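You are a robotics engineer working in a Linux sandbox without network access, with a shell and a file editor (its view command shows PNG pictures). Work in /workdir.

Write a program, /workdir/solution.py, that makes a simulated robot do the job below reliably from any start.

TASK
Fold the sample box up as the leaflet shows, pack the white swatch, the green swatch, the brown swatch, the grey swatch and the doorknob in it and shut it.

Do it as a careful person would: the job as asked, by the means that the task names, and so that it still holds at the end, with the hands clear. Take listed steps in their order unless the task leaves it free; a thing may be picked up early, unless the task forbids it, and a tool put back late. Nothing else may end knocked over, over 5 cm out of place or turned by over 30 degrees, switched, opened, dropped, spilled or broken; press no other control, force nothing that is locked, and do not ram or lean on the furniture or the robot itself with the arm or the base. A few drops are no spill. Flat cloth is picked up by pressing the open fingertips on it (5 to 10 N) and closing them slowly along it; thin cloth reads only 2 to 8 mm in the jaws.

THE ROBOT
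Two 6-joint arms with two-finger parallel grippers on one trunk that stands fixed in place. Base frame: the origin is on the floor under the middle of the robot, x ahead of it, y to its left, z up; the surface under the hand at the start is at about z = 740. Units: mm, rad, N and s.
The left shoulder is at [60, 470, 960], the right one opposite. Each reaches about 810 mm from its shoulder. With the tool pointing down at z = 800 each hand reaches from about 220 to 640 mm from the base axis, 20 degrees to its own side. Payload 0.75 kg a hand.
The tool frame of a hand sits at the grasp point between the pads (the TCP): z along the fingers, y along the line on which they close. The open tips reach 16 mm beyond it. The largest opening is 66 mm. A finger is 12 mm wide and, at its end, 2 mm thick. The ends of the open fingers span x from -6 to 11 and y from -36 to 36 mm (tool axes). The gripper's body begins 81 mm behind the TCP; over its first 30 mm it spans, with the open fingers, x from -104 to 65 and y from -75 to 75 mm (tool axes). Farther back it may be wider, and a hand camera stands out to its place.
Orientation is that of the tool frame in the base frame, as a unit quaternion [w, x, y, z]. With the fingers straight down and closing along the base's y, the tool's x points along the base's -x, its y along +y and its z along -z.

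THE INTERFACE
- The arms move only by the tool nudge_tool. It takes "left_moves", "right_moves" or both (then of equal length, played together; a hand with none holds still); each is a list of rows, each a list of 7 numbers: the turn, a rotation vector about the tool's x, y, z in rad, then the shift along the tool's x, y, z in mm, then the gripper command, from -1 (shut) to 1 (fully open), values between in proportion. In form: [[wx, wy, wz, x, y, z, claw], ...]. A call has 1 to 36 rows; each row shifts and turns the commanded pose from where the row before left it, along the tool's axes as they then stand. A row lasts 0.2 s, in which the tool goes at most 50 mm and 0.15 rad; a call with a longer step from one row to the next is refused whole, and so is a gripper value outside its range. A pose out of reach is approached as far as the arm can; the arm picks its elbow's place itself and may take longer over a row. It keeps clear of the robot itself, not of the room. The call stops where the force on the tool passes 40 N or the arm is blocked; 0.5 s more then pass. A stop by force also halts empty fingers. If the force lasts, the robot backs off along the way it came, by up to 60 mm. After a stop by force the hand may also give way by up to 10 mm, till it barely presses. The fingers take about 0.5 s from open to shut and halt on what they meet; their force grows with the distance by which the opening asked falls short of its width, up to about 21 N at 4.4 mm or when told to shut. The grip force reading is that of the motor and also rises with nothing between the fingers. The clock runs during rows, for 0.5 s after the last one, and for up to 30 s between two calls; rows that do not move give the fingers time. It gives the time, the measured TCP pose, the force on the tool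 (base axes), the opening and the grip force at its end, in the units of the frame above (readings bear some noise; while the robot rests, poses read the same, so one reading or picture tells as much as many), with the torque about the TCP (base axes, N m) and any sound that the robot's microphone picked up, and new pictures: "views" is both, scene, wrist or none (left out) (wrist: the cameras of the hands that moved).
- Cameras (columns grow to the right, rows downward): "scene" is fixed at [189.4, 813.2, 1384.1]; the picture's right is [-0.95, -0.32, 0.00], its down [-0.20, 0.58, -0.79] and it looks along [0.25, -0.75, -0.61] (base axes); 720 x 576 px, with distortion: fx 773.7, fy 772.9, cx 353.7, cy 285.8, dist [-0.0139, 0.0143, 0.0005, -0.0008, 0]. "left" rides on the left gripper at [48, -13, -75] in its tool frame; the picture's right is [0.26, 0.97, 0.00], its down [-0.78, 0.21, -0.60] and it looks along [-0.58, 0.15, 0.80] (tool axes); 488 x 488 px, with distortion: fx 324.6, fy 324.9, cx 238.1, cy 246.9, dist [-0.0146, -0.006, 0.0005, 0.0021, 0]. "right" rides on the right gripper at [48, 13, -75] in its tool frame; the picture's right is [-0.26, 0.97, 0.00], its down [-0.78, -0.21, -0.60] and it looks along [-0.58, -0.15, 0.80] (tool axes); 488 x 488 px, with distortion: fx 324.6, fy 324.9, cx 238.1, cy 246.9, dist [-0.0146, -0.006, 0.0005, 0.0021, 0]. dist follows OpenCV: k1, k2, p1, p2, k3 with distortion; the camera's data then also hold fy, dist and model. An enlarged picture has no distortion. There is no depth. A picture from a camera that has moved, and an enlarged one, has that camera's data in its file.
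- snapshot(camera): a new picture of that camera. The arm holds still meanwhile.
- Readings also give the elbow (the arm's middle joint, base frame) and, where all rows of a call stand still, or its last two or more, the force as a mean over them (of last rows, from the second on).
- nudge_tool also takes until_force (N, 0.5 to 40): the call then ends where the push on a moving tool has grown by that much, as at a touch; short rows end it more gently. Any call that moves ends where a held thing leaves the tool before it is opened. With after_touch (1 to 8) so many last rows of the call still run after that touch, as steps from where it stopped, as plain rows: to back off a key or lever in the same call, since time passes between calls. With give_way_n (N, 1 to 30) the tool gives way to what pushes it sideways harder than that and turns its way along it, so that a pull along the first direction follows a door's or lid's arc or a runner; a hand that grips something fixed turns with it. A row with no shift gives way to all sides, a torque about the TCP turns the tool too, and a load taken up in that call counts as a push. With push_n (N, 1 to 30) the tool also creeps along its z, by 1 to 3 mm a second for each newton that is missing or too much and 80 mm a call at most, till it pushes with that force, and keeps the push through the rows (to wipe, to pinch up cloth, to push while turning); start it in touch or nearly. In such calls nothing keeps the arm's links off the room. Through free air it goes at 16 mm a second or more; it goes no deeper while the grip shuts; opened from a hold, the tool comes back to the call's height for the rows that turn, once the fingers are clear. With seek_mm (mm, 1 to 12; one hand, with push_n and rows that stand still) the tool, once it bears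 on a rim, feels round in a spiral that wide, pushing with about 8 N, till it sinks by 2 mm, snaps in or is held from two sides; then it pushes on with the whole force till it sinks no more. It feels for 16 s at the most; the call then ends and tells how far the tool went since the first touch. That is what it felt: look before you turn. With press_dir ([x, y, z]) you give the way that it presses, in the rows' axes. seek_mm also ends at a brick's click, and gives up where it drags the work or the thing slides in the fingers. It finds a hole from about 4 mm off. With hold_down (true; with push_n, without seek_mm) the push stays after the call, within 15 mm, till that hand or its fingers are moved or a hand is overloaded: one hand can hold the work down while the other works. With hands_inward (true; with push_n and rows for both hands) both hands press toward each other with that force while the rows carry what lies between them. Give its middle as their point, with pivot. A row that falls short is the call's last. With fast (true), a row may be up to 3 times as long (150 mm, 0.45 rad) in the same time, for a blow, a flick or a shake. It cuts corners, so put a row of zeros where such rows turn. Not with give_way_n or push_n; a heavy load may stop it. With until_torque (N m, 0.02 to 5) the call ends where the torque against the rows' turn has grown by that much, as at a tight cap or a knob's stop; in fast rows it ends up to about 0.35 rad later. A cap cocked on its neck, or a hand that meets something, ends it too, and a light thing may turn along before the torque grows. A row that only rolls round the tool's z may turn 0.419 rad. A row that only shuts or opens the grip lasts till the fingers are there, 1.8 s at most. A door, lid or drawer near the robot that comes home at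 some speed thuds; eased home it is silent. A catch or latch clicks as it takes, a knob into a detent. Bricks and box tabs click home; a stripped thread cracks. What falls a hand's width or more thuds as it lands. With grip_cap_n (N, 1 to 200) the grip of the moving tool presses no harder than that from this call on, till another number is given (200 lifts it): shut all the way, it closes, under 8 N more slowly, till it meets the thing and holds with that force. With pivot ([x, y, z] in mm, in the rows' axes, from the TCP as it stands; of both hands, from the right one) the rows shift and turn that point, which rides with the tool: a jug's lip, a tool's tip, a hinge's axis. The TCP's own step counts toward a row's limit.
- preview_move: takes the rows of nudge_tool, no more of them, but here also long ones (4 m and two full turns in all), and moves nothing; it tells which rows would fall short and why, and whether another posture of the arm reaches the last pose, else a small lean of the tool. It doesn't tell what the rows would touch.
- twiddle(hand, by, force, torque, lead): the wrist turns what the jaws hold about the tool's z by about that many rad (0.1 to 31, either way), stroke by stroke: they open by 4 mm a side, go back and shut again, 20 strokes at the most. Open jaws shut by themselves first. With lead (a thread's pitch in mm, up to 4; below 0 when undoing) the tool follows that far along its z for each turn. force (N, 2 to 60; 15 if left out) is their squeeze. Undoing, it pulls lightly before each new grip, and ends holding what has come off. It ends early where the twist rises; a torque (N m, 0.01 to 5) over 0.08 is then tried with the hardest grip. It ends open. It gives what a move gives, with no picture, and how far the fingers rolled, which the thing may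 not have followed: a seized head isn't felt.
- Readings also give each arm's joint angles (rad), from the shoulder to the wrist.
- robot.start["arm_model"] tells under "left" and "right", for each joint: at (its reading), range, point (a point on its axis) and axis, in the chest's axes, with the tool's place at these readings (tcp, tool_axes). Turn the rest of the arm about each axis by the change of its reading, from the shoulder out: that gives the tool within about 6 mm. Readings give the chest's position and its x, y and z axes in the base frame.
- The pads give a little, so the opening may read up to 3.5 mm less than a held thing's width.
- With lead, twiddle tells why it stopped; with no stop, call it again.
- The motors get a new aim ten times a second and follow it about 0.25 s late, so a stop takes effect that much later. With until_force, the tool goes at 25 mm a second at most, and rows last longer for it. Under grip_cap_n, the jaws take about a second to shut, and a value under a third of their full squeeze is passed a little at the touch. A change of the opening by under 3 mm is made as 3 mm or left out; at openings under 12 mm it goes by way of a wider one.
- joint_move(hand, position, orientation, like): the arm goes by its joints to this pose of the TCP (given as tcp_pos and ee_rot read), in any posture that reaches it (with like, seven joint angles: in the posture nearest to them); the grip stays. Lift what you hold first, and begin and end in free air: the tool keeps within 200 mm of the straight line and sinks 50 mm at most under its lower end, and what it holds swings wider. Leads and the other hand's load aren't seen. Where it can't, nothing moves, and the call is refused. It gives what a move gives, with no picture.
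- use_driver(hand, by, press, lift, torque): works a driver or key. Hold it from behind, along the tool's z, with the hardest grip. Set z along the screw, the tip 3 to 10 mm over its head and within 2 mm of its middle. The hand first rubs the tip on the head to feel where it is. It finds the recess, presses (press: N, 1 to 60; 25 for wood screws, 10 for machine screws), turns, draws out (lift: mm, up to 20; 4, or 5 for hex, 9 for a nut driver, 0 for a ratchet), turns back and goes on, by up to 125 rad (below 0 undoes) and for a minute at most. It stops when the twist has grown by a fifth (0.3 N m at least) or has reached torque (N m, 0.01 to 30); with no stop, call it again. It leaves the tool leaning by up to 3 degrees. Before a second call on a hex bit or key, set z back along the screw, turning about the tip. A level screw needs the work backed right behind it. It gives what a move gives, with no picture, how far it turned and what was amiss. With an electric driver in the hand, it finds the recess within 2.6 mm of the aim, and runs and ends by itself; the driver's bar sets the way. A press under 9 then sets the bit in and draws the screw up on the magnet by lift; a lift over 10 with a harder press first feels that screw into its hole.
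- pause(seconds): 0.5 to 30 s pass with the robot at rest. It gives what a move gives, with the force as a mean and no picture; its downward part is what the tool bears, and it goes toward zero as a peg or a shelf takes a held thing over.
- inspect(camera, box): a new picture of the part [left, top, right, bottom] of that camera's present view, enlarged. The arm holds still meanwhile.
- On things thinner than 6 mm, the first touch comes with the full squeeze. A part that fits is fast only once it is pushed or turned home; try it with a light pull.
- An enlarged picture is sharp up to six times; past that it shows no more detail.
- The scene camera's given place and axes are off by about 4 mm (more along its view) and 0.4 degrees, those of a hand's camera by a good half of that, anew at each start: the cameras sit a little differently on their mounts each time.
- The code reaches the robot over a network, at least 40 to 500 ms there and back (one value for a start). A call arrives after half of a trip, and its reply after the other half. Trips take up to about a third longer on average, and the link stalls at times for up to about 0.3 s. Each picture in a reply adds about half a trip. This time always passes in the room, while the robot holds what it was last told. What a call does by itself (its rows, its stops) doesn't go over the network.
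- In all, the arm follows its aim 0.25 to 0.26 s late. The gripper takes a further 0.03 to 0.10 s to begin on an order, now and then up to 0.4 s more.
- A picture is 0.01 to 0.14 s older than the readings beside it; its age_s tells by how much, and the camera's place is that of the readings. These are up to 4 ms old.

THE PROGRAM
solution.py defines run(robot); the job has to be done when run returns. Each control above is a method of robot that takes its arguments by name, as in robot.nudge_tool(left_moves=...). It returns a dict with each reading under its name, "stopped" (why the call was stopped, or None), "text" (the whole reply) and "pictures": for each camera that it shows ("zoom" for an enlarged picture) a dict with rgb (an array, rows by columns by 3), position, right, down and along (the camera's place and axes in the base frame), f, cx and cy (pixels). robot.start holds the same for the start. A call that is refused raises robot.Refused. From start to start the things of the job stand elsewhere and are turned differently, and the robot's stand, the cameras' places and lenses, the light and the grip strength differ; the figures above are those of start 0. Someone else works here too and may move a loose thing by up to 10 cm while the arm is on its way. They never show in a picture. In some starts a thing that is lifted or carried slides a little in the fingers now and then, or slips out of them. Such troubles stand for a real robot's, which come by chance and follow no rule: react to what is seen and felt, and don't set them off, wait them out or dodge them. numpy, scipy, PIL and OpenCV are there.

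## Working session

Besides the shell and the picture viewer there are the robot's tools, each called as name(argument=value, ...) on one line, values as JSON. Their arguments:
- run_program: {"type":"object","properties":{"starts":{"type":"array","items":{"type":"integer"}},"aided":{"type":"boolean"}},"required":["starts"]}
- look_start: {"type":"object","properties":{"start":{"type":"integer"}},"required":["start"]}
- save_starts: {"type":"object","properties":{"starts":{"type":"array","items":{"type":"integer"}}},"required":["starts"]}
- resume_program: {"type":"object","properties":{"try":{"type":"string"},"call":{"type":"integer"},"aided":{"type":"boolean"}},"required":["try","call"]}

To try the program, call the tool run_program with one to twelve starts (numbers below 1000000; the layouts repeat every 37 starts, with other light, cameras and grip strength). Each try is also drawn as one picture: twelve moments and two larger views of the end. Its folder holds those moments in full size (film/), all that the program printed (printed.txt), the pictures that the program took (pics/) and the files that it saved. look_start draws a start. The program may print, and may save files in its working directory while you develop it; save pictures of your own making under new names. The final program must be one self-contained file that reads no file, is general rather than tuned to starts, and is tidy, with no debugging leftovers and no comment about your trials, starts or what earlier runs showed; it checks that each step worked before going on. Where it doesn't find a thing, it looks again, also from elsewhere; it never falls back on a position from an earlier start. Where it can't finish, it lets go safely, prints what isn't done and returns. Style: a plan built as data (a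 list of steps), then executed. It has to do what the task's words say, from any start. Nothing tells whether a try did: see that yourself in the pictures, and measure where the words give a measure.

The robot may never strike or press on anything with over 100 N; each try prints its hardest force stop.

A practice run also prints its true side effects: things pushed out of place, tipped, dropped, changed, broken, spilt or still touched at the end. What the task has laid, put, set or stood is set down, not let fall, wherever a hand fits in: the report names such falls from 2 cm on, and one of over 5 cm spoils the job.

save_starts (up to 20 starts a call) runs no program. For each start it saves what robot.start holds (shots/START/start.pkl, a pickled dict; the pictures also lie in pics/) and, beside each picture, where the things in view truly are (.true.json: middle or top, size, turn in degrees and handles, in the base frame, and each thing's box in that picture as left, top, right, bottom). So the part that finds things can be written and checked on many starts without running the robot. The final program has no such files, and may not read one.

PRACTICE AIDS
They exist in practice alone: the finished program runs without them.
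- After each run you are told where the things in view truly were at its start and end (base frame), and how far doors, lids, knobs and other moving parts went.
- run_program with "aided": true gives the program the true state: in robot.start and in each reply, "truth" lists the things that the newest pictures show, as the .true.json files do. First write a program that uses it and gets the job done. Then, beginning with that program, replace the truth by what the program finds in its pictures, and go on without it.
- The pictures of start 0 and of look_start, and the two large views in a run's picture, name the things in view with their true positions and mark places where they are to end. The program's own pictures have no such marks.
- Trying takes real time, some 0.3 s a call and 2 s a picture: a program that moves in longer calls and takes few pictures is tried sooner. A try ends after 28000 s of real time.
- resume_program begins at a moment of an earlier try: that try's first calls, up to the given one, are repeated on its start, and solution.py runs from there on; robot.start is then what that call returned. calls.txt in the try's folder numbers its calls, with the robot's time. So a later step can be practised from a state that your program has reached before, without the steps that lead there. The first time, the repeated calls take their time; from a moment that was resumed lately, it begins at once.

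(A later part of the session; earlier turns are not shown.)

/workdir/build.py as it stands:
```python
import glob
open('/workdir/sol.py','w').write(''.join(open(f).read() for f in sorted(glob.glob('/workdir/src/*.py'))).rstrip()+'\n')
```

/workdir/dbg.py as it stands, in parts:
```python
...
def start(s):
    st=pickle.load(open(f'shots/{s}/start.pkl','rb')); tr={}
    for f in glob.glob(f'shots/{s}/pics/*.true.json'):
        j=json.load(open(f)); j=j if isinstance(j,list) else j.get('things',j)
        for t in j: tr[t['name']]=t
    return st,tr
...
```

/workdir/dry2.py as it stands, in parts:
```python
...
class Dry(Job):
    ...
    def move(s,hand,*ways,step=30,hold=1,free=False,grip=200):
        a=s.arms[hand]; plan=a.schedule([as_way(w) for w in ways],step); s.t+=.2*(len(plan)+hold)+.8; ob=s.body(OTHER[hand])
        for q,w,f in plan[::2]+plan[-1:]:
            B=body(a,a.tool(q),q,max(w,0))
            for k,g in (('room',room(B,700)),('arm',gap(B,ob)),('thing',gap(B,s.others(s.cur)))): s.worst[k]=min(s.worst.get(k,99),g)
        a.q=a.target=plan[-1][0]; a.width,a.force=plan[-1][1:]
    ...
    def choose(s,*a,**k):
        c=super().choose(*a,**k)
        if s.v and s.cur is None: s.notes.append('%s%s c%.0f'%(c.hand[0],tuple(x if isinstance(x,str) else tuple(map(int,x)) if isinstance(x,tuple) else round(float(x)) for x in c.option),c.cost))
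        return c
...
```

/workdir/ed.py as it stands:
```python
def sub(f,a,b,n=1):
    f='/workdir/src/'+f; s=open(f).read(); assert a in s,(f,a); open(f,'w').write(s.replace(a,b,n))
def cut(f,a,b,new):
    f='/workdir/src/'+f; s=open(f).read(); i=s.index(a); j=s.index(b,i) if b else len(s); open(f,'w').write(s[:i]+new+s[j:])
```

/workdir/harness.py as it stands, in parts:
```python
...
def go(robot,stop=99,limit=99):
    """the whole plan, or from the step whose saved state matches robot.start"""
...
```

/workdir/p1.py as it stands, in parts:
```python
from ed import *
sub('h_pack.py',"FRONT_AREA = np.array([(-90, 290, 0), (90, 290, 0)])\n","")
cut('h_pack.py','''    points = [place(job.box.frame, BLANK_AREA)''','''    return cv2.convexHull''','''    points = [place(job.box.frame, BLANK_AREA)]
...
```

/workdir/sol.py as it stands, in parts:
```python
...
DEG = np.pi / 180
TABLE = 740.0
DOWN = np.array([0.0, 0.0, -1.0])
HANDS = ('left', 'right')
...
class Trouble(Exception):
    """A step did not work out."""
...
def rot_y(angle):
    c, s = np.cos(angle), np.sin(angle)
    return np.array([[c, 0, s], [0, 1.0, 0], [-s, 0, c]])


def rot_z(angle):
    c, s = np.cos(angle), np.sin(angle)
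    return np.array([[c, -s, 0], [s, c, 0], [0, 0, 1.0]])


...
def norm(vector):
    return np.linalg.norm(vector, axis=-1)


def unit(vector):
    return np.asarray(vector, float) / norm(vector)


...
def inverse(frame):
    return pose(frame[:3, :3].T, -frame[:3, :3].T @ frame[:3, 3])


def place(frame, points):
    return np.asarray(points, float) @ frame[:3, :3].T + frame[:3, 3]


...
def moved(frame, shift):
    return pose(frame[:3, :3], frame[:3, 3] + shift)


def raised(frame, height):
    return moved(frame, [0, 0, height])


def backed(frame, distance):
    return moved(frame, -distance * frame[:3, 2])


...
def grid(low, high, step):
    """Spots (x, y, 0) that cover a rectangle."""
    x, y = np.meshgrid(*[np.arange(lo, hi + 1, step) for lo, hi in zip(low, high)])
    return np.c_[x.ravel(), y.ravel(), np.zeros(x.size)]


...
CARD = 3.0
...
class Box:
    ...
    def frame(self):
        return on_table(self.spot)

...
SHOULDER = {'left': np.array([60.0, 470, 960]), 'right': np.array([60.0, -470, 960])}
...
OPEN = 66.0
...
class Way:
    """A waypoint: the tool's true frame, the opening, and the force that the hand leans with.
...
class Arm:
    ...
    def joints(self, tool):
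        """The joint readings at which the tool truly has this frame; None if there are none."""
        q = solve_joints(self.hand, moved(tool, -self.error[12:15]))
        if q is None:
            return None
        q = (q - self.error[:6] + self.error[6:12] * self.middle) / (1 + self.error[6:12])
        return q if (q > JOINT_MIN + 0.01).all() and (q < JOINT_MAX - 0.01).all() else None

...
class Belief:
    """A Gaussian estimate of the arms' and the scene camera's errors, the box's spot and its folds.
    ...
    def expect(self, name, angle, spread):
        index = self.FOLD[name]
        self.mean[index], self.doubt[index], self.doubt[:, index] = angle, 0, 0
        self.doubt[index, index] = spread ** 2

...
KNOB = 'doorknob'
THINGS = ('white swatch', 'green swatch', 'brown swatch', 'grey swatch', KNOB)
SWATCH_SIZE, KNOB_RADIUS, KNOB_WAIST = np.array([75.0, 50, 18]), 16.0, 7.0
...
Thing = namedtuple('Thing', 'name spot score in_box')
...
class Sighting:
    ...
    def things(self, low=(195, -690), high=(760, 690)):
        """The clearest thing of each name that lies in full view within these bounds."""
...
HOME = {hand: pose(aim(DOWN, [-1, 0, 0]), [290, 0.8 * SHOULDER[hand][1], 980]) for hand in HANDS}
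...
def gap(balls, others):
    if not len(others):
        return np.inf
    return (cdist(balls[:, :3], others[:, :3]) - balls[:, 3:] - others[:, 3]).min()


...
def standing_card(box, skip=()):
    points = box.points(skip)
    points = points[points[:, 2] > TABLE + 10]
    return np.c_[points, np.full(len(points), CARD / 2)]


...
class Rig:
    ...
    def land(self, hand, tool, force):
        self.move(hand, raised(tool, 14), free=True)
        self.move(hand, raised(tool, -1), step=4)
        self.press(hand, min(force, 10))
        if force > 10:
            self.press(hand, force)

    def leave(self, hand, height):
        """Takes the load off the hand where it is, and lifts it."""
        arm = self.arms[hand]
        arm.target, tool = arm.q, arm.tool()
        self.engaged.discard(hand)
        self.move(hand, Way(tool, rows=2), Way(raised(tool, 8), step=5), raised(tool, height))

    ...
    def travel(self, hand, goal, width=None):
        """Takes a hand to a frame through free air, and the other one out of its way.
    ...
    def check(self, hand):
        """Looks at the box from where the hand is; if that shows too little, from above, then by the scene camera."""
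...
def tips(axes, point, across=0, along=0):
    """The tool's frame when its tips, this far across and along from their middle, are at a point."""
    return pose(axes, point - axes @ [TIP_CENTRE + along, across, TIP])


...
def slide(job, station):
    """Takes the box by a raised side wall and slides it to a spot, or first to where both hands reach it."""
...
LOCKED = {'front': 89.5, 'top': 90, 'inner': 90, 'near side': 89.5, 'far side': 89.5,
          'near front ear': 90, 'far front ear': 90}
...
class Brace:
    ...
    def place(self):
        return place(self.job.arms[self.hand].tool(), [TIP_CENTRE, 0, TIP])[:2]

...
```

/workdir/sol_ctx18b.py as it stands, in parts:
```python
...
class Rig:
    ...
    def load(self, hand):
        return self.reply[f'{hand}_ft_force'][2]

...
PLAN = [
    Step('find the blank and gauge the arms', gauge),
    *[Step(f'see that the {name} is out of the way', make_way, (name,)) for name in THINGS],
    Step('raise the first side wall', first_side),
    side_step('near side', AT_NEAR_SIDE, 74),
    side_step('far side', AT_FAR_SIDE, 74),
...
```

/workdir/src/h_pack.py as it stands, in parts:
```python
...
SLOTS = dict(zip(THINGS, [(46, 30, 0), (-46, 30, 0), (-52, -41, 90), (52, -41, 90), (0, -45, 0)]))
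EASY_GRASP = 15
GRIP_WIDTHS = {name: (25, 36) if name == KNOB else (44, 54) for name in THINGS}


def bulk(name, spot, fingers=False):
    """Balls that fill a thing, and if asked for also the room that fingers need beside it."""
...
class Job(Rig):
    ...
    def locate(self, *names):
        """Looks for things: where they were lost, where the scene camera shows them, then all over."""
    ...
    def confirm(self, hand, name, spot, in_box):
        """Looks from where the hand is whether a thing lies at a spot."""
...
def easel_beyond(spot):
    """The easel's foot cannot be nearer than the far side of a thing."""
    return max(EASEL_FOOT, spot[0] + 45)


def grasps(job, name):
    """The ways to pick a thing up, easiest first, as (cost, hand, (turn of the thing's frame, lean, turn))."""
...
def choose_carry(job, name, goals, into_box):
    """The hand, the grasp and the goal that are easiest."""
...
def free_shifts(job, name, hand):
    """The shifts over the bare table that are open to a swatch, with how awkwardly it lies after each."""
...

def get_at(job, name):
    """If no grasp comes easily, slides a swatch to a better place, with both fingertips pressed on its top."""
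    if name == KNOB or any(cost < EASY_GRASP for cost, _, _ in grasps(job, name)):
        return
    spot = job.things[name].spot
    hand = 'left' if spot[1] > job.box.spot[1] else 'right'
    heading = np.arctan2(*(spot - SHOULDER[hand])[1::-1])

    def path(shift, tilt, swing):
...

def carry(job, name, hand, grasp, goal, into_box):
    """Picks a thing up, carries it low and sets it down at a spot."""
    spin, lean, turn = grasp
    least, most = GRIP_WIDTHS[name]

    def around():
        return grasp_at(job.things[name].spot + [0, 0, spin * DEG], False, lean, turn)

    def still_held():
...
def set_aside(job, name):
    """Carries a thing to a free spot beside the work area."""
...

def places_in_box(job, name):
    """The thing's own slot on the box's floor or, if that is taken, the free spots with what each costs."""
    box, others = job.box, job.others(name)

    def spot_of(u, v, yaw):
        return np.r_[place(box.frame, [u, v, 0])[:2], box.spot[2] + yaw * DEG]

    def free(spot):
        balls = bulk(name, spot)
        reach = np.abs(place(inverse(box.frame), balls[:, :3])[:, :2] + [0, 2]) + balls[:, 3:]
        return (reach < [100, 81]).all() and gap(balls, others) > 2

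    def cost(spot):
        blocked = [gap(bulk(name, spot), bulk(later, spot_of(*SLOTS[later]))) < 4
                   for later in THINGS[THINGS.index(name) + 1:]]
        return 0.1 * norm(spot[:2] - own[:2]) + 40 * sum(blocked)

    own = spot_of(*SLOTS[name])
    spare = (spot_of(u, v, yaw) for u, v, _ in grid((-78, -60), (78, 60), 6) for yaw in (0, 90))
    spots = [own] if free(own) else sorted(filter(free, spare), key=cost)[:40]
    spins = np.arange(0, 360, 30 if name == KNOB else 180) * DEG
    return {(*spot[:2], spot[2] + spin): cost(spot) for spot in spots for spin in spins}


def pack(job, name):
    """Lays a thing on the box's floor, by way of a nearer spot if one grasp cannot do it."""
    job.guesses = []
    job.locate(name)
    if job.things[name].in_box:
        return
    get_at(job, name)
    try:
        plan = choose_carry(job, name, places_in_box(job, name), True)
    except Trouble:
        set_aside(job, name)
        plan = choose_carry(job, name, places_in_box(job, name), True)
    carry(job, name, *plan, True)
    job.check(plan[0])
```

```bash
cd /workdir && cat ed.py && cat dry2.py | head -80 && sed -n 150,375p src/e_rig.py
```

```text
def sub(f,a,b,n=1):
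    f='/workdir/src/'+f; s=open(f).read(); assert a in s,(f,a); open(f,'w').write(s.replace(a,b,n))
def cut(f,a,b,new):
    f='/workdir/src/'+f; s=open(f).read(); i=s.index(a); j=s.index(b,i) if b else len(s); open(f,'w').write(s[:i]+new+s[j:])
"""kinematic dry run of the whole plan with a perfect robot"""
import sys,time,traceback
from dbg import *
import sol
class Robot:
    class Refused(Exception): pass
    def __init__(s,st): s.start=st
class Dry(Job):
    def __init__(s,n,verbose):
        st,tr=start(n); super().__init__(Robot(st)); s.v=verbose; s.t=0; s.fake=2; s.worst={}
        b=tr['sample box']; s.belief.mean[Belief.SPOT]=*b['centre'][:2],(b['yaw']%360-180)*DEG; s.belief.gauged=True
        rs=np.random.RandomState(n)
        for a in s.arms.values():
            a.error[:6]=rs.randn(6)*Arm.SPREAD[:6]*.8; a.q=a.target=a.joints(HOME[a.hand])
        s.true={k:Thing(k,np.r_[tr[k]['centre'][:2],tr[k]['yaw']*DEG] if k in tr else np.array([330,-400,0.]),1,False) for k in THINGS}
        y=b['centre'][1]; s.bare=(TABLE_SPOTS[:,1]<y+600)&(TABLE_SPOTS[:,1]>y-705)&(TABLE_SPOTS[:,0]>b['centre'][0]-200)
    def width(s,h):
        w=s.arms[h].width
        if sys._getframe(1).f_code.co_name=='stroke': return (w+4 if w<35 else w+12) if 0<w<58 else max(w,s.fake)
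        return w if w>0 else s.fake
    def wait(s,t): s.t+=t
    def move(s,hand,*ways,step=30,hold=1,free=False,grip=200):
        a=s.arms[hand]; plan=a.schedule([as_way(w) for w in ways],step); s.t+=.2*(len(plan)+hold)+.8; ob=s.body(OTHER[hand])
        for q,w,f in plan[::2]+plan[-1:]:
            B=body(a,a.tool(q),q,max(w,0))
            for k,g in (('room',room(B,700)),('arm',gap(B,ob)),('thing',gap(B,s.others(s.cur)))): s.worst[k]=min(s.worst.get(k,99),g)
        a.q=a.target=plan[-1][0]; a.width,a.force=plan[-1][1:]
    def shot(s,n): return None
    def look(s,h): return True
    def find_box(s): [s.park(h) for h in HANDS]
    def locate(s,*n):
        if s.lost_at and len(n)==1 and n[0] not in s.things and sys._getframe(1).f_code.co_name=='get_at': s.true[n[0]]=s.true[n[0]]._replace(spot=np.r_[s.lost_at.pop(),s.true[n[0]].spot[2]]); print('   slid',n[0],s.true[n[0]].spot.round())
        s.things.update({k:s.true[k] for k in n if k not in s.things})
    def notice(s,sh): pass
    def confirm(s,hand,name,spot,in_box): s.true[name]=s.things[name]=Thing(name,np.array(spot),1,in_box)
    def choose(s,*a,**k):
        c=super().choose(*a,**k)
        if s.v and s.cur is None: s.notes.append('%s%s c%.0f'%(c.hand[0],tuple(x if isinstance(x,str) else tuple(map(int,x)) if isinstance(x,tuple) else round(float(x)) for x in c.option),c.cost))
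        return c
cc=sol.choose_carry
def choose_carry(job,name,goals,into):
    r=cc(job,name,goals,into); job.notes.append('%s %s -> %s'%(r[0][0],tuple(int(x) for x in r[1]),(np.array(r[2])*[1,1,1/DEG]).round())); return r
sol.choose_carry=choose_carry
def dry(n,verbose,upto=99):
    j=Dry(n,verbose); t0=time.time()
    for st in PLAN[1:upto]:
        j.worst={}; j.notes=[]; j.cur=None; j.fake=8; t=j.t; c0=time.time()
        try:
            if st.done and st.done(j,*st.arguments): continue
            if st.action is lock_front: j.clicks=2
            if st.station: bring_box(j,st.station)
            if st.action in (make_way,pack): j.cur=st.arguments[0]; j.fake=30 if j.cur==KNOB else 49
            st.action(j,*st.arguments)
        except Trouble as e:
            print(n,'FAIL',st.title,e,[f.name for f in traceback.extract_tb(e.__traceback__)][1:],j.notes); 
            if st.action not in (make_way,pack): return
        w=j.worst; bad=w and (w['room']<-9 or w['arm']<5 or w['thing']<0)
        if (verbose and j.t>t) or bad: print(n,st.title[:28],'%.0fs cpu%.1f'%(j.t-t,time.time()-c0),{k:round(v) for k,v in w.items() if v<20},'; '.join(j.notes))
    print(n,'total %.0f s, cpu %.0f'%(j.t,time.time()-t0))
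if __name__=='__main__':
    v=sys.argv[1]=='v'
    for n in sys.argv[3:]: dry(int(n),v,int(sys.argv[2]))
    def rate(self, hand, path, width, clear_of, card, easel):
        """What a path costs in joint range and room, and the balls that it sweeps; None if it won't do.

        Each time that a step has overreached, it costs more to come near the ends of the joints' range.
        """
        arm, ways = self.arms[hand], [as_way(way) for way in path]
        joints = [arm.joints(way.tool) for way in ways]
        if any(q is None for q in joints):
            return None
        joints = np.array(joints)
        margin = min((joints - JOINT_MIN).min(), (JOINT_MAX - joints).min(),
                     joints[:, 4].min() - 0.15, (joints[:, 2].min() - 0.35) / 2) / DEG
        if margin < 1 or np.abs(np.diff(joints, axis=0)).max(initial=0) > 2:
            return None
        balls = np.vstack([body(arm, way.tool, q, width if way.width is None else way.width)
                           for way, q in zip(ways, joints)])
        gaps = np.array([room(balls, easel), gap(balls, clear_of), gap(balls, card)])
        if (gaps < [-10, 5, -6]).any():
            return None
        strain = (0.6 + self.overreached) * max(15 - margin, 0)
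        return strain + np.maximum([20, 40, 10] - gaps, 0) @ [1, 0.5, 2], balls

    def choose(self, hands, options, path, width=OPEN, clear_of=(), card=(), easel=EASEL_FOOT):
        """The hand and the option, of a dict of options and their costs, whose path is the easiest."""
        clear_of = np.vstack([np.reshape(clear_of, (-1, 4)), *map(self.body, self.engaged - set(hands))])
        best = None
        for option, cost in sorted(options.items(), key=lambda entry: entry[1]):
            if best and cost >= best.cost:
                break
            ways = path(*option)
            for hand in hands:
                rating = self.rate(hand, ways, width, clear_of, card, easel)
                if rating and (not best or cost + rating[0] < best.cost):
                    best = Choice(cost + rating[0], hand, option, rating[1])
        if not best:
            raise NoWay('there is no way to reach the place')
        return best

    def route(self, hand, goal, rise, farthest):
        """Frames that lead to the goal by the joints, that far above its higher end and drawn in to an x."""
        arm, ends = self.arms[hand], []
        top = max(arm.goal()[2, 3], goal[2, 3]) + rise
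        for end in (arm.goal(), goal):
            high = moved(end, [min(farthest - end[0, 3], 0), 0, top - end[2, 3]])
            ends.append(high if rise and arm.reaches(high) else end)
        first, last = (arm.joints(end) for end in ends)
        if first is None or last is None:
            return None
        frames, floor = [], min(end[2, 3] for end in ends)
        for part in np.linspace(0, 1, int(np.abs(last - first).max() / 0.2) + 3):
            frame = arm.tool(first + (last - first) * part)
            lifted = raised(frame, max(floor - frame[2, 3], 0))
            frames.append(lifted if arm.reaches(lifted) else frame)
        up, down = between(arm.goal(), ends[0], 0.5), between(ends[1], goal, 0.5)
        frames = [up, *frames, down, goal] if rise else frames[1:]
        return frames if arm.follows([Way(frame) for frame in frames]) else None

    def routes(self, hand, goal):
        routes = list(filter(None, (self.route(hand, goal, *detour) for detour in DETOURS)))
        if not routes:
            raise OutOfReach(f'the {hand} arm cannot reach that far')
        return routes

    def swept(self, hand, frames, width):
        """Balls that fill the room which an arm and its load pass through."""
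        arm = self.arms[hand]
        balls = [body(arm, frame, arm.joints(frame), max(arm.width, width or 0)) for frame in frames]
        if self.carrier == hand:
            balls += [np.c_[place(frame, LOAD), [16] * len(LOAD)] for frame in frames]
        return np.vstack(balls)

    def steer(self, hand, routes, width=None):
        """Takes a hand along the freest of some routes."""
        card, other = standing_card(self.box), self.body(OTHER[hand])

        def gaps(frames):
            balls = self.swept(hand, frames, width)
            return np.array([room(balls), gap(balls, card), gap(balls, other)])

        wanted = np.minimum([15, 15, 30], gaps([self.arms[hand].goal(), routes[0][-1]]) - 3)
        lack = [max((wanted - gaps(frames)).max(), 0) for frames in routes]
        if min(lack) > 15:
            raise NoWay(f'the {hand} arm has no free way')
        self.move(hand, *[Way(frame, width) for frame in routes[np.argmin(lack)]], step=40, free=True)

    def travel(self, hand, goal, width=None):
        """Takes a hand to a frame through free air, and the other one out of its way.

        An empty hand that has no free way goes round by its home.
        """
        routes = self.routes(hand, goal)
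        self.make_room(hand, self.swept(hand, routes[0], width))
        try:
            self.steer(hand, routes, width)
        except NoWay:
            if self.carrier == hand:
                raise
            self.steer(hand, self.routes(hand, HOME[hand]))
            self.steer(hand, self.routes(hand, goal), width)

    def parked(self, hand):
        return norm(self.arms[hand].goal()[:3, 3] - HOME[hand][:3, 3]) < 30

    def park(self, hand):
        if not self.parked(hand):
            self.travel(hand, HOME[hand])

    def make_room(self, hand, balls):
        other = OTHER[hand]
        if other not in self.engaged and not self.parked(other) and gap(balls, self.body(other)) < 45:
            with suppress(Trouble):
                self.steer(other, self.routes(other, HOME[other]))

    def shot(self, name, reply=None):
        """A picture of a camera, new unless a reply is given, with all but the table top and its load blanked out."""
        reply = reply or self.robot.snapshot(camera=name)
        shot = Shot(name, reply['pictures'][name], self.arms[name].q if name in HANDS else None)
        to_camera, blank = inverse(self.belief.camera(shot)), np.ones(shot.redness.shape, 'u1')
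        for slab, value in ((TABLE_TOP, 0), (PLATFORM, 1)):
            slab = clip_near(place(to_camera, slab))
            if len(slab):
                cv2.fillConvexPoly(blank, shot.pixels(slab).astype('i4'), value)
        for hand, arm in self.arms.items():
            if hand == name:
                for side in (-1, 1):
                    corners = (FINGER + [0, self.width(hand) / 2, 0]) * [1, side, 1]
                    pixels = shot.pixels(place(to_camera @ arm.tool(), corners))
                    cv2.fillConvexPoly(blank, cv2.convexHull(pixels.astype('i4')), 1)
                continue
            for *centre, radius in self.body(hand):
                seen = place(to_camera, centre)
                if seen[2] > radius + 20:
                    size = int((radius + 6) * shot.focal[0] / seen[2])
                    cv2.circle(blank, shot.pixels(seen).astype(int).tolist(), size, 1, -1)
        margin = 11 if name == 'scene' or self.belief.gauged else 35
        shot.redness[cv2.dilate(blank, np.ones((margin, margin))) > 0] = np.nan
        return shot

    def view(self, hand, target, distance, roll=None, tilt=10):
        """Takes a picture in whose open part the target lies, from about that roll and tilt."""
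        arm = self.arms[hand]
        heading = np.arctan2(*(target - SHOULDER[hand])[1::-1])

        def path(lean, turn, length):
            line = rot_z(heading) @ rot_y(np.pi - lean * DEG)
            axes = line @ rot_z(turn * DEG) @ rot_y(SIGHT_LEAN)
            return [pose(axes, target - line[:, 2] * length - axes @ arm.mount[:3, 3])]

        roll = np.clip(arm.q[5] / DEG, -60, 60) if roll is None else roll
        options = {(tilt + lean, roll + turn, distance + more): abs(lean) / 8 + abs(turn) / 15 + abs(more) / 20
                   for lean in (-15, 0, 10, 20, 35) for turn in (-90, -45, 0, 45, 90) for more in (-40, 0, 60)}
        choice = self.choose([hand], options, path, card=standing_card(self.box))
        self.travel(hand, path(*choice.option)[0], OPEN)
        return self.shot(hand)

    def foresee(self, folds, spread=5, otherwise=()):
        """Notes the fold angles that a move should leave, and those that it may leave if it fails."""
        self.guesses = [folds, *(otherwise or [{name: self.box.folds[name] for name in folds}])]
        for name, angle in folds.items():
            self.belief.expect(name, angle, spread)

    def look(self, hand):
        """Refines the box's place and folds from where the hand is; tells whether the picture fits."""
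        self.belief.loosen(3, 1)
        return self.belief.see(self.shot(hand), self.guesses)

    def survey(self):
        """Views the box from above with both hands; tells whether two pictures fit."""
        belief, fitting = self.belief, 0
        for hand, (u, v), roll in BOX_VIEWS:
            with suppress(Trouble):
                shot = self.view(hand, place(self.box.frame, [u, v, 30]), 320, roll)
                lost = belief.spread(belief.SPOT.start) > 20
                fitting += bool(belief.see(shot, self.guesses, (130, 30) if lost else (30, 8)))
            if fitting == 2:
                return True
        return False

    def find_box(self):
        """Looks for the box afresh: round where it was, then where the scene camera shows the most card."""
        belief = self.belief
        for hand in HANDS:
            self.park(hand)
        overview = self.shot('scene')
        belief.loosen(50, 12, 5)
        belief.see(overview, self.guesses, (130, 30))
        if self.survey():
            return
        last_seen = self.box.spot
        belief.mean[belief.SPOT] += belief.search(overview, 320, 45)
        if not self.survey():
            belief.mean[belief.SPOT] = last_seen
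            raise Trouble('the box is not to be seen as it should be')

    def check(self, hand):
        """Looks at the box from where the hand is; if that shows too little, from above, then by the scene camera."""
        def fits(shot):
            self.belief.loosen(8, 2, 3)
            return self.belief.see(shot, self.guesses, (30, 8))

        if self.look(hand):
            return
        for roll in (0, 60, -60):
            with suppress(OutOfReach):
                if fits(self.view(hand, place(self.box.frame, [0, 0, 30]), 280, roll)):
                    return
        self.park(hand)
        if not fits(self.shot('scene')):
            raise Trouble('the box is not where it was')

    def approach(self, hand, hover, width):
        """Takes a hand to hover(), a frame that depends on the box, and looks at the box from there."""
        before = self.box.spot
        self.travel(hand, hover(), width)
        if self.look(hand) is False:
            self.check(hand)
        if norm(self.box.spot[:2] - before[:2]) > 25:
            raise Trouble('the box has moved')
        if norm(hover()[:3, 3] - self.arms[hand].goal()[:3, 3]) > 6:
            self.travel(hand, hover(), width)

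    def let_go(self):
        """Sets down what is carried, and takes both hands off whatever they touch."""
        if self.carrier and self.width(self.carrier) > 20:
            self.travel(self.carrier, raised(self.carried_from, 40))
            self.move(self.carrier, self.carried_from, step=8)
```

```bash
cd /workdir && cp -r src /tmp/src_ctx18b && cat > /tmp/e.py <<'E'
from ed import *
f='h_pack.py'
sub(f,"EASY_GRASP = 15\n","EASY_GRASP = 15\n# The corners (u, v) of the part of the box's floor that the lid's wings and tuck flap leave free.\nFLOOR_ROOM = np.array([(-94, -86), (94, 75)])\n")
cut(f,"def get_at(job, name):","def carry(job",'''def slide(job, name, hand, shifts):
    """Slides a swatch by the easiest of some shifts, if there is a way, with both fingertips pressed on its top."""
    _, spot, _, in_box = job.things[name]
    heading, top = np.arctan2(*(spot - SHOULDER[hand])[1::-1]), TABLE + CARD * in_box + SWATCH_SIZE[2]

    def path(shift, tilt, swing):
        axes = rot_z(heading + swing * DEG) @ rot_y(np.pi - tilt * DEG)
        tool = tips(axes, [*job.things[name].spot[:2], top + 5 * abs(axes[2, 0])])
        return [backed(tool, 80), tool, moved(tool, shift), raised(moved(tool, shift), 50)]

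    options = {(shift, tilt, swing): cost + 0.1 * abs(tilt) + 0.05 * abs(swing) for shift, cost in shifts.items()
               for tilt in range(-30, 46, 15) for swing in (0, 40, -40)}
    around = np.vstack([standing_card(job.box), job.others(name)])
    try:
        option = job.choose([hand], options, path, 22, card=around, easel=easel_beyond(spot)).option
    except NoWay:
        return
    job.travel(hand, path(*option)[0], OPEN)
    job.confirm(hand, name, spot, in_box)
    (hover, on_top, _, _), shift = path(*option), np.array(option[0])
    goal = job.things.pop(name).spot + shift
    job.lost_at = [goal[:2]]
    job.move(hand, Way(hover, 22, rows=3), free=True)
    job.land(hand, on_top, 10)
    job.move(hand, Way(moved(job.arms[hand].goal(), shift), force=DOWN * 10 + unit(shift) * 6), step=6)
    job.leave(hand, 50)
    if in_box:
        job.travel(hand, moved(hover, shift), OPEN)
        job.confirm(hand, name, goal, in_box)
    job.locate(name)


def get_at(job, name):
    """If no grasp comes easily, slides a swatch to a better place."""
    if name != KNOB and all(cost >= EASY_GRASP for cost, _, _ in grasps(job, name)):
        hand = 'left' if job.things[name].spot[1] > job.box.spot[1] else 'right'
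        slide(job, name, hand, free_shifts(job, name, hand))


''')
cut(f,"def places_in_box(job","    def cost(spot):",'''def shift_into(corners, box, name, spot):
    """The least shift (u, v) that brings a thing between two corners on the box's floor."""
    balls = bulk(name, spot)
    centres, radii = place(inverse(box.frame), balls[:, :3])[:, :2], balls[:, 3:]
    return np.maximum(corners[0] - (centres - radii).min(0), 0) + np.minimum(corners[1] - (centres + radii).max(0), 0)


def places_in_box(job, name):
    """The thing's own slot on the box's floor or, if that is taken, the free spots with what each costs."""
    box, others = job.box, job.others(name)

    def spot_of(u, v, yaw):
        return np.r_[place(box.frame, [u, v, 0])[:2], box.spot[2] + yaw * DEG]

    def free(spot):
        return gap(bulk(name, spot), others) > 2 and not shift_into(FLOOR_ROOM, box, name, spot).any()

''')
sub(f,"grid((-78, -60), (78, 60), 6) for yaw","grid((-78, -67), (78, 59), 3) for yaw")
cut(f,"def pack(job, name):",None,'''def clear_for_flaps(job, name):
    """Slides a swatch that lies in the way of the lid's flaps toward the middle of the box."""
    def in_the_way():
        return name != KNOB and norm(shift()) > 4

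    def shift():
        return shift_into(FLOOR_ROOM - [(0, CARD * 3), (0, 0)], job.box, name, job.things[name].spot)

    for hand in ('left', 'right'):
        if in_the_way():
            slide(job, name, hand, {tuple(job.box.frame[:3, :2] @ (shift() + 3 * unit(shift()))): 0})
    if in_the_way():
        raise Trouble(f'the {name} lies too close to a wall')


def pack(job, name):
    """Lays a thing on the box's floor, by way of a nearer spot if one grasp cannot do it."""
    job.guesses = []
    job.locate(name)
    if not job.things[name].in_box:
        get_at(job, name)
        try:
            plan = choose_carry(job, name, places_in_box(job, name), True)
        except Trouble:
            set_aside(job, name)
            plan = choose_carry(job, name, places_in_box(job, name), True)
        carry(job, name, *plan, True)
        job.check(plan[0])
    clear_for_flaps(job, name)
''')
E
PYTHONPATH=/workdir python3 /tmp/e.py && python3 build.py && grep -n "def grid" -A6 sol.py && grep -n "def unit" -A3 sol.py && grep -n "def moved" -A3 sol.py && cat > dry6.py <<'E'
"""Monte Carlo of the places in the box with placing errors, and of the slide inside the box"""
import sys,copy
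from dry2 import *
def ready(n):
    j=Dry(n,False); j.worst={}; j.notes=[]; j.cur=None
    j.belief.mean[Belief.SPOT]=400,-13,0
    for k,a in {**LOCKED,'near back ear':90,'far back ear':90,'back':34,'near wing':95,'far wing':95,'tuck':68}.items(): j.belief.expect(k,a,1)
    for h in HANDS: j.arms[h].q=j.arms[h].target=j.arms[h].joints(HOME[h])
    j.things={}; return j
if sys.argv[1]=='p':
    j=ready(0); sig=float(sys.argv[2]); rs=np.random.RandomState(int(sys.argv[4])); stat={}
    for i in range(int(sys.argv[3])):
        j.things={}; out=[]
        for t in THINGS:
            P=places_in_box(j,t)
            if not P: out.append(t[:5]+' NONE'); break
            sp=np.array(min(P,key=P.get)); uv=sp[:2]-[400,-13]
            if norm(uv-SLOTS[t][:2])>1: out.append('%s(%.0f,%.0f,%.0f)'%(t[:5],*uv,sp[2]/DEG))
            j.things[t]=Thing(t,sp+rs.randn(3)*[sig,sig,2*DEG]+[1,-1,0],1,True)
        if out: print(i,out)
else:
    for n in sys.argv[2:]:
        for u,v,yaw in [(66,30,0),(-66,30,0),(66,-37,0),(-66,-37,0),(78,-41,90),(-78,-41,90),(46,56,0),(-46,56,0),(65,56,0),(-78,44,90),(50,0,45)]:
            j=ready(int(n)); t=THINGS[0]; j.cur=t; j.things={t:Thing(t,np.array([400+u,v-13,yaw*DEG]),1,True)}; j.v=True; j.cur=None
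            try: clear_for_flaps(j,t); print(n,(u,v,yaw),(j.things[t].spot[:2]-[400,-13]).round(),j.notes)
            except Trouble as e: print(n,(u,v,yaw),'FAIL',e,j.notes)
E
nproc; (time python3 dry6.py s 0 5) 2>&1 | tail -30; (python3 dry6.py p 2.5 60 1 > /tmp/p1 & python3 dry6.py p 5 40 2 > /tmp/p2 & wait); cat /tmp/p1; echo; cat /tmp/p2
```

```text
133:def grid(low, high, step):
134-    """Spots (x, y, 0) that cover a rectangle."""
135-    x, y = np.meshgrid(*[np.arange(lo, hi + 1, step) for lo, hi in zip(low, high)])
136-    return np.c_[x.ravel(), y.ravel(), np.zeros(x.size)]
137-
138-
139-# ---------------------------------------------------------------------------- the box
68:def unit(vector):
69-    return np.asarray(vector, float) / norm(vector)
70-
71-
109:def moved(frame, shift):
110-    return pose(frame[:3, :3], frame[:3, 3] + shift)
111-
112-
2
0 (66, 30, 0) [52. 30.] ['l((-14, 0, 0), 15, 0) c2']
0 (-66, 30, 0) [-52.  30.] ['l((14, 0, 0), 0, 0) c0']
0 (66, -37, 0) [ 52. -37.] ['l((-14, 0, 0), 30, 0) c4']
0 (-66, -37, 0) [-52. -37.] ['l((14, 0, 0), 15, 40) c4']
0 (78, -41, 90) [ 65. -41.] ['l((-13, 0, 0), 45, 40) c11']
0 (-78, -41, 90) [-65. -41.] ['l((13, 0, 0), 0, 40) c9']
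0 (46, 56, 0) [46. 46.] ['l((0, -10, 0), 15, -40) c4']
0 (-46, 56, 0) [-46.  46.] ['l((0, -10, 0), 0, -40) c2']
0 (65, 56, 0) [53. 47.] ['l((-12, -8, 0), 15, -40) c10']
0 (-78, 44, 90) [-66.  34.] ['l((12, -9, 0), 0, 40) c5']
0 (50, 0, 45) [50.  0.] []
5 (66, 30, 0) [52. 30.] ['l((-14, 0, 0), 15, 0) c2']
5 (-66, 30, 0) [-52.  30.] ['l((14, 0, 0), 0, 0) c0']
5 (66, -37, 0) [ 52. -37.] ['l((-14, 0, 0), 30, 0) c4']
5 (-66, -37, 0) [-52. -37.] ['l((14, 0, 0), 15, 40) c4']
5 (78, -41, 90) [ 65. -41.] ['l((-13, 0, 0), 45, 40) c11']
5 (-78, -41, 90) [-65. -41.] ['l((13, 0, 0), 0, 40) c9']
5 (46, 56, 0) [46. 46.] ['l((0, -10, 0), 15, -40) c4']
5 (-46, 56, 0) [-46.  46.] ['l((0, -10, 0), 0, -40) c2']
5 (65, 56, 0) [53. 47.] ['l((-12, -8, 0), 15, -40) c10']
5 (-78, 44, 90) [-66.  34.] ['l((12, -9, 0), 0, 40) c5']
5 (50, 0, 45) [50.  0.] []

real	0m2.476s
user	0m2.548s
sys	0m0.064s
8 ['brown(-51,-46,90)']
10 ['grey (51,-46,90)']
11 ['brown(-51,-43,90)']
14 ['grey (51,-43,90)']
23 ['brown(-51,-43,90)']
27 ['grey (51,-43,90)']
36 ['brown(-51,-46,90)']
39 ['brown(-51,-46,90)']
40 ['brown(-51,-43,90)']
43 ['grey (51,-43,90)']
44 ['grey (51,-46,90)']
47 ['brown(-51,-43,90)', 'grey (51,-43,90)']
48 ['brown(-51,-43,90)']
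58 ['grey (51,-43,90)']

0 ['brown(-54,-46,90)']
4 ['brown(-51,-40,0)', 'doork(3,-40,0)']
5 ['brown(-51,-40,0)', 'grey (51,-40,0)', 'doork(9,56,0)']
6 ['brown(-51,-40,0)', 'doork NONE']
9 ['brown(-48,-46,90)']
11 ['grey (51,-46,90)', 'doork(-72,-61,0)']
12 ['grey (51,-43,90)']
13 ['grey (51,-43,90)']
14 ['grey (51,-43,90)']
15 ['grey (51,-43,90)']
16 ['brown(-51,-40,0)', 'grey (54,-46,90)', 'doork(6,-46,0)']
22 ['brown(-51,-40,0)', 'grey (51,-43,90)', 'doork(6,-46,0)']
24 ['brown(-51,-46,90)', 'grey (51,-46,90)']
26 ['grey (51,-46,90)', 'doork(6,-46,0)']
27 ['brown(-51,-43,90)']
28 ['brown(-54,-43,90)', 'grey (51,-46,90)']
29 ['brown(-51,-43,90)', 'doork(3,-46,0)']
31 ['brown(-48,-43,90)', 'grey (51,-46,90)', 'doork(0,-43,0)']
32 ['brown(-57,-46,90)']
34 ['brown(-51,-43,90)']
38 ['brown(-51,-43,90)', 'grey (51,-46,90)']
39 ['grey (51,-43,90)']
```

```bash
cd /workdir && cp sol.py sol_ctx19a.py && cat > force.py <<'E'
import sol,pickle,numpy as np
from sol import *
W,G,B,Y=THINGS[:4]
MODES={1:{W:(62,30,0),G:(-63,30,0)},2:{Y:(62,-37,0)},3:{B:(-62,-37,0)},4:{W:(46,24,0),G:(-46,24,0)},6:{W:(46,18,0)},7:{G:(-46,18,0)},
       8:{W:(63,28,0),B:(-63,-37,0)},9:{G:(-62,28,0),Y:(63,-37,0)},10:{W:(46,22,0),G:(-62,25,0)},11:{Y:(63,-37,0)},12:{B:(-63,-37,0)}}
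def setup(robot):
    for n,mode in MODES.items():
        st=pickle.load(open('/workdir/shots/%d/start.pkl'%n,'rb'))
        if np.abs(np.r_[st['left_tcp_pos'],st['right_tcp_pos']]-np.r_[robot.start['left_tcp_pos'],robot.start['right_tcp_pos']]).max()<1.0: break
    else: return
    print('forced',n)
    p0=sol.places_in_box
    def places(job,name):
        if name not in mode: return p0(job,name)
        u,v,yaw=mode[name]; xy=place(job.box.frame,[u,v,0])[:2]
        return {(*xy,job.box.spot[2]+(yaw+s)*DEG):0 for s in (0,180)}
    sol.places_in_box=places
E
cat > solution.py <<'F'
import sys; sys.path.insert(0,'/workdir')
from harness import go
import force
def run(robot): force.setup(robot); go(robot,99,99)
F
cat > /tmp/t.py <<'E'
import sys; sys.argv=['x','none']
from dry2 import *
import force,pickle
class R: pass
for n in force.MODES:
    p0=sol.places_in_box; r=R(); r.start=pickle.load(open('shots/%d/start.pkl'%n,'rb')); force.setup(r)
    j=Dry(n,False); j.worst={}; j.notes=[]
    for st in PLAN[1:6]:
        j.cur=st.arguments[0]; j.fake=30 if j.cur==KNOB else 49; st.action(j,*st.arguments)
    j.belief.mean[Belief.SPOT]=400,-13,0
    for k,a in {**LOCKED,'near back ear':90,'far back ear':90,'back':34,'near wing':95,'far wing':95,'tuck':68}.items(): j.belief.expect(k,a,1)
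    for t in THINGS:
        j.cur=t; j.fake=30 if t==KNOB else 49
        try: sol.pack(j,t)
        except Trouble as e: print('FAIL',t,e)
    print(n,[tuple(map(int,(j.things[t].spot[:2]-[400,-13]).round())) for t in THINGS if t in j.things]); sol.places_in_box=p0
E
sed -i "s/f_code.co_name=='get_at'/f_code.co_name=='slide'/" dry2.py; PYTHONPATH=/workdir python3 /tmp/t.py 2>&1 | grep -v forced
```

```text
Traceback (most recent call last):
  File "/tmp/t.py", line 2, in <module>
    from dry2 import *
  File "/workdir/dry2.py", line 3, in <module>
    from dbg import *
  File "/workdir/dbg.py", line 1, in <module>
    from sol import *
  File "/workdir/sol.py", line 15, in <module>
    import cv2
ModuleNotFoundError: No module named 'cv2'
```

```bash
cd /workdir && cp /tmp/t.py t_force.py && python3 t_force.py 2>&1 | grep -v forced
```

```text
Traceback (most recent call last):
  File "/workdir/t_force.py", line 6, in <module>
    p0=sol.places_in_box; r=R(); r.start=pickle.load(open('shots/%d/start.pkl'%n,'rb')); force.setup(r)
                                                                                         ~~~~~~~~~~~^^^
  File "/workdir/force.py", line 11, in setup
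  File "/workdir/harness.py", line 101, in say
    e=sys.exc_info()[1]; msg=' '.join(map(str,a)); log('!!!',msg,'<'.join('%s:%d'%(f.name,f.lineno) for f in traceback.extract_tb(e.__traceback__)[::-1] if f.filename.endswith('sol.py')) if e else '', 'c%d'%SPY[0].calls); print(msg[:150])
                                                                                                                                                                                                               ^^^^^^^^^^^^
AttributeError: 'NoneType' object has no attribute 'calls'
```

```bash
cd /workdir && sed -i "s/^from sol import \*/from sol import THINGS,place,DEG/" force.py && sed -i "s/^import force,pickle/import force,pickle\nfrom builtins import print/" t_force.py && python3 t_force.py 2>&1 | grep -v forced
```

```text
1 [(52, 30), (-52, 30), (-52, -41), (52, -41), (0, -45)]
   slid brown swatch [527. 399.   2.]
2 [(46, 30), (-46, 30), (-52, -41), (52, -37), (-6, -46)]
3 [(46, 30), (-46, 30), (-52, -37), (52, -41), (6, -46)]
4 [(46, 24), (-46, 24), (-45, -43), (45, -46), (0, -45)]
FAIL doorknob there is no way to carry the doorknob
6 [(46, 18), (-46, 30), (-52, -41), (42, -52), (5, -432)]
7 [(46, 30), (-46, 18), (-48, -37), (52, -41), (9, -40)]
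8 [(52, 28), (-46, 30), (-52, -37), (52, -41), (6, -46)]
9 [(46, 30), (-52, 28), (-52, -41), (52, -37), (-6, -46)]
10 [(46, 22), (-52, 25), (-52, -41), (45, -46), (0, -45)]
11 [(46, 30), (-46, 30), (-52, -41), (52, -37), (-6, -46)]
12 [(46, 30), (-46, 30), (-52, -37), (52, -41), (6, -46)]
```

```bash
cd /workdir && cat > e_tmp.py <<'E'
from ed import *
f='h_pack.py'
cut(f,"        blocked = [gap(","    own = spot_of",'''        gaps = [gap(bulk(name, spot), bulk(later, spot_of(*SLOTS[later]))) for later in THINGS[THINGS.index(name) + 1:]]
        return 0.5 * norm(spot[:2] - own[:2]) + 4 * np.maximum(8 - np.array(gaps), 0).sum()

''')
E
python3 e_tmp.py && python3 build.py && python3 t_force.py 2>&1 | grep -v forced; (python3 dry6.py p 4 40 1 > /tmp/p1 & python3 dry6.py p 5 40 2 > /tmp/p2 & wait); grep -c . /tmp/p1 /tmp/p2; grep "NONE\|doork\|,0)" /tmp/p1 /tmp/p2; awk 'length>120' sol.py
```

```text
1 [(52, 30), (-52, 30), (-52, -41), (52, -41), (0, -45)]
   slid brown swatch [527. 399.   2.]
2 [(46, 30), (-46, 30), (-52, -41), (52, -37), (-6, -46)]
3 [(46, 30), (-46, 30), (-52, -37), (52, -41), (6, -46)]
4 [(46, 24), (-46, 24), (-51, -43), (48, -46), (0, -45)]
6 [(46, 18), (-46, 30), (-52, -41), (54, -40), (-6, -43)]
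7 [(46, 30), (-46, 18), (-54, -37), (52, -41), (3, -46)]
8 [(52, 28), (-46, 30), (-52, -37), (52, -41), (6, -46)]
9 [(46, 30), (-52, 28), (-52, -41), (52, -37), (-6, -46)]
10 [(46, 22), (-52, 25), (-52, -41), (48, -46), (0, -45)]
11 [(46, 30), (-46, 30), (-52, -41), (52, -37), (-6, -46)]
12 [(46, 30), (-46, 30), (-52, -37), (52, -41), (6, -46)]
/tmp/p1:14
/tmp/p2:22
/tmp/p1:27 ['grey (48,-46,90)', 'doork NONE']
/tmp/p2:4 ['brown(-54,-37,0)', 'doork(3,-46,0)']
/tmp/p2:5 ['brown(-54,-37,0)', 'grey (54,-40,0)', 'doork(9,56,0)']
/tmp/p2:6 ['brown(-54,-37,0)', 'doork NONE']
/tmp/p2:11 ['grey (51,-46,90)', 'doork(-72,-61,0)']
/tmp/p2:16 ['brown(-54,-37,0)', 'grey (54,-46,90)', 'doork(3,-46,0)']
/tmp/p2:22 ['brown(-42,-46,90)', 'grey (51,-43,90)', 'doork(3,-46,0)']
/tmp/p2:26 ['grey (51,-46,90)', 'doork(6,-46,0)']
/tmp/p2:29 ['brown(-51,-43,90)', 'doork(3,-46,0)']
```

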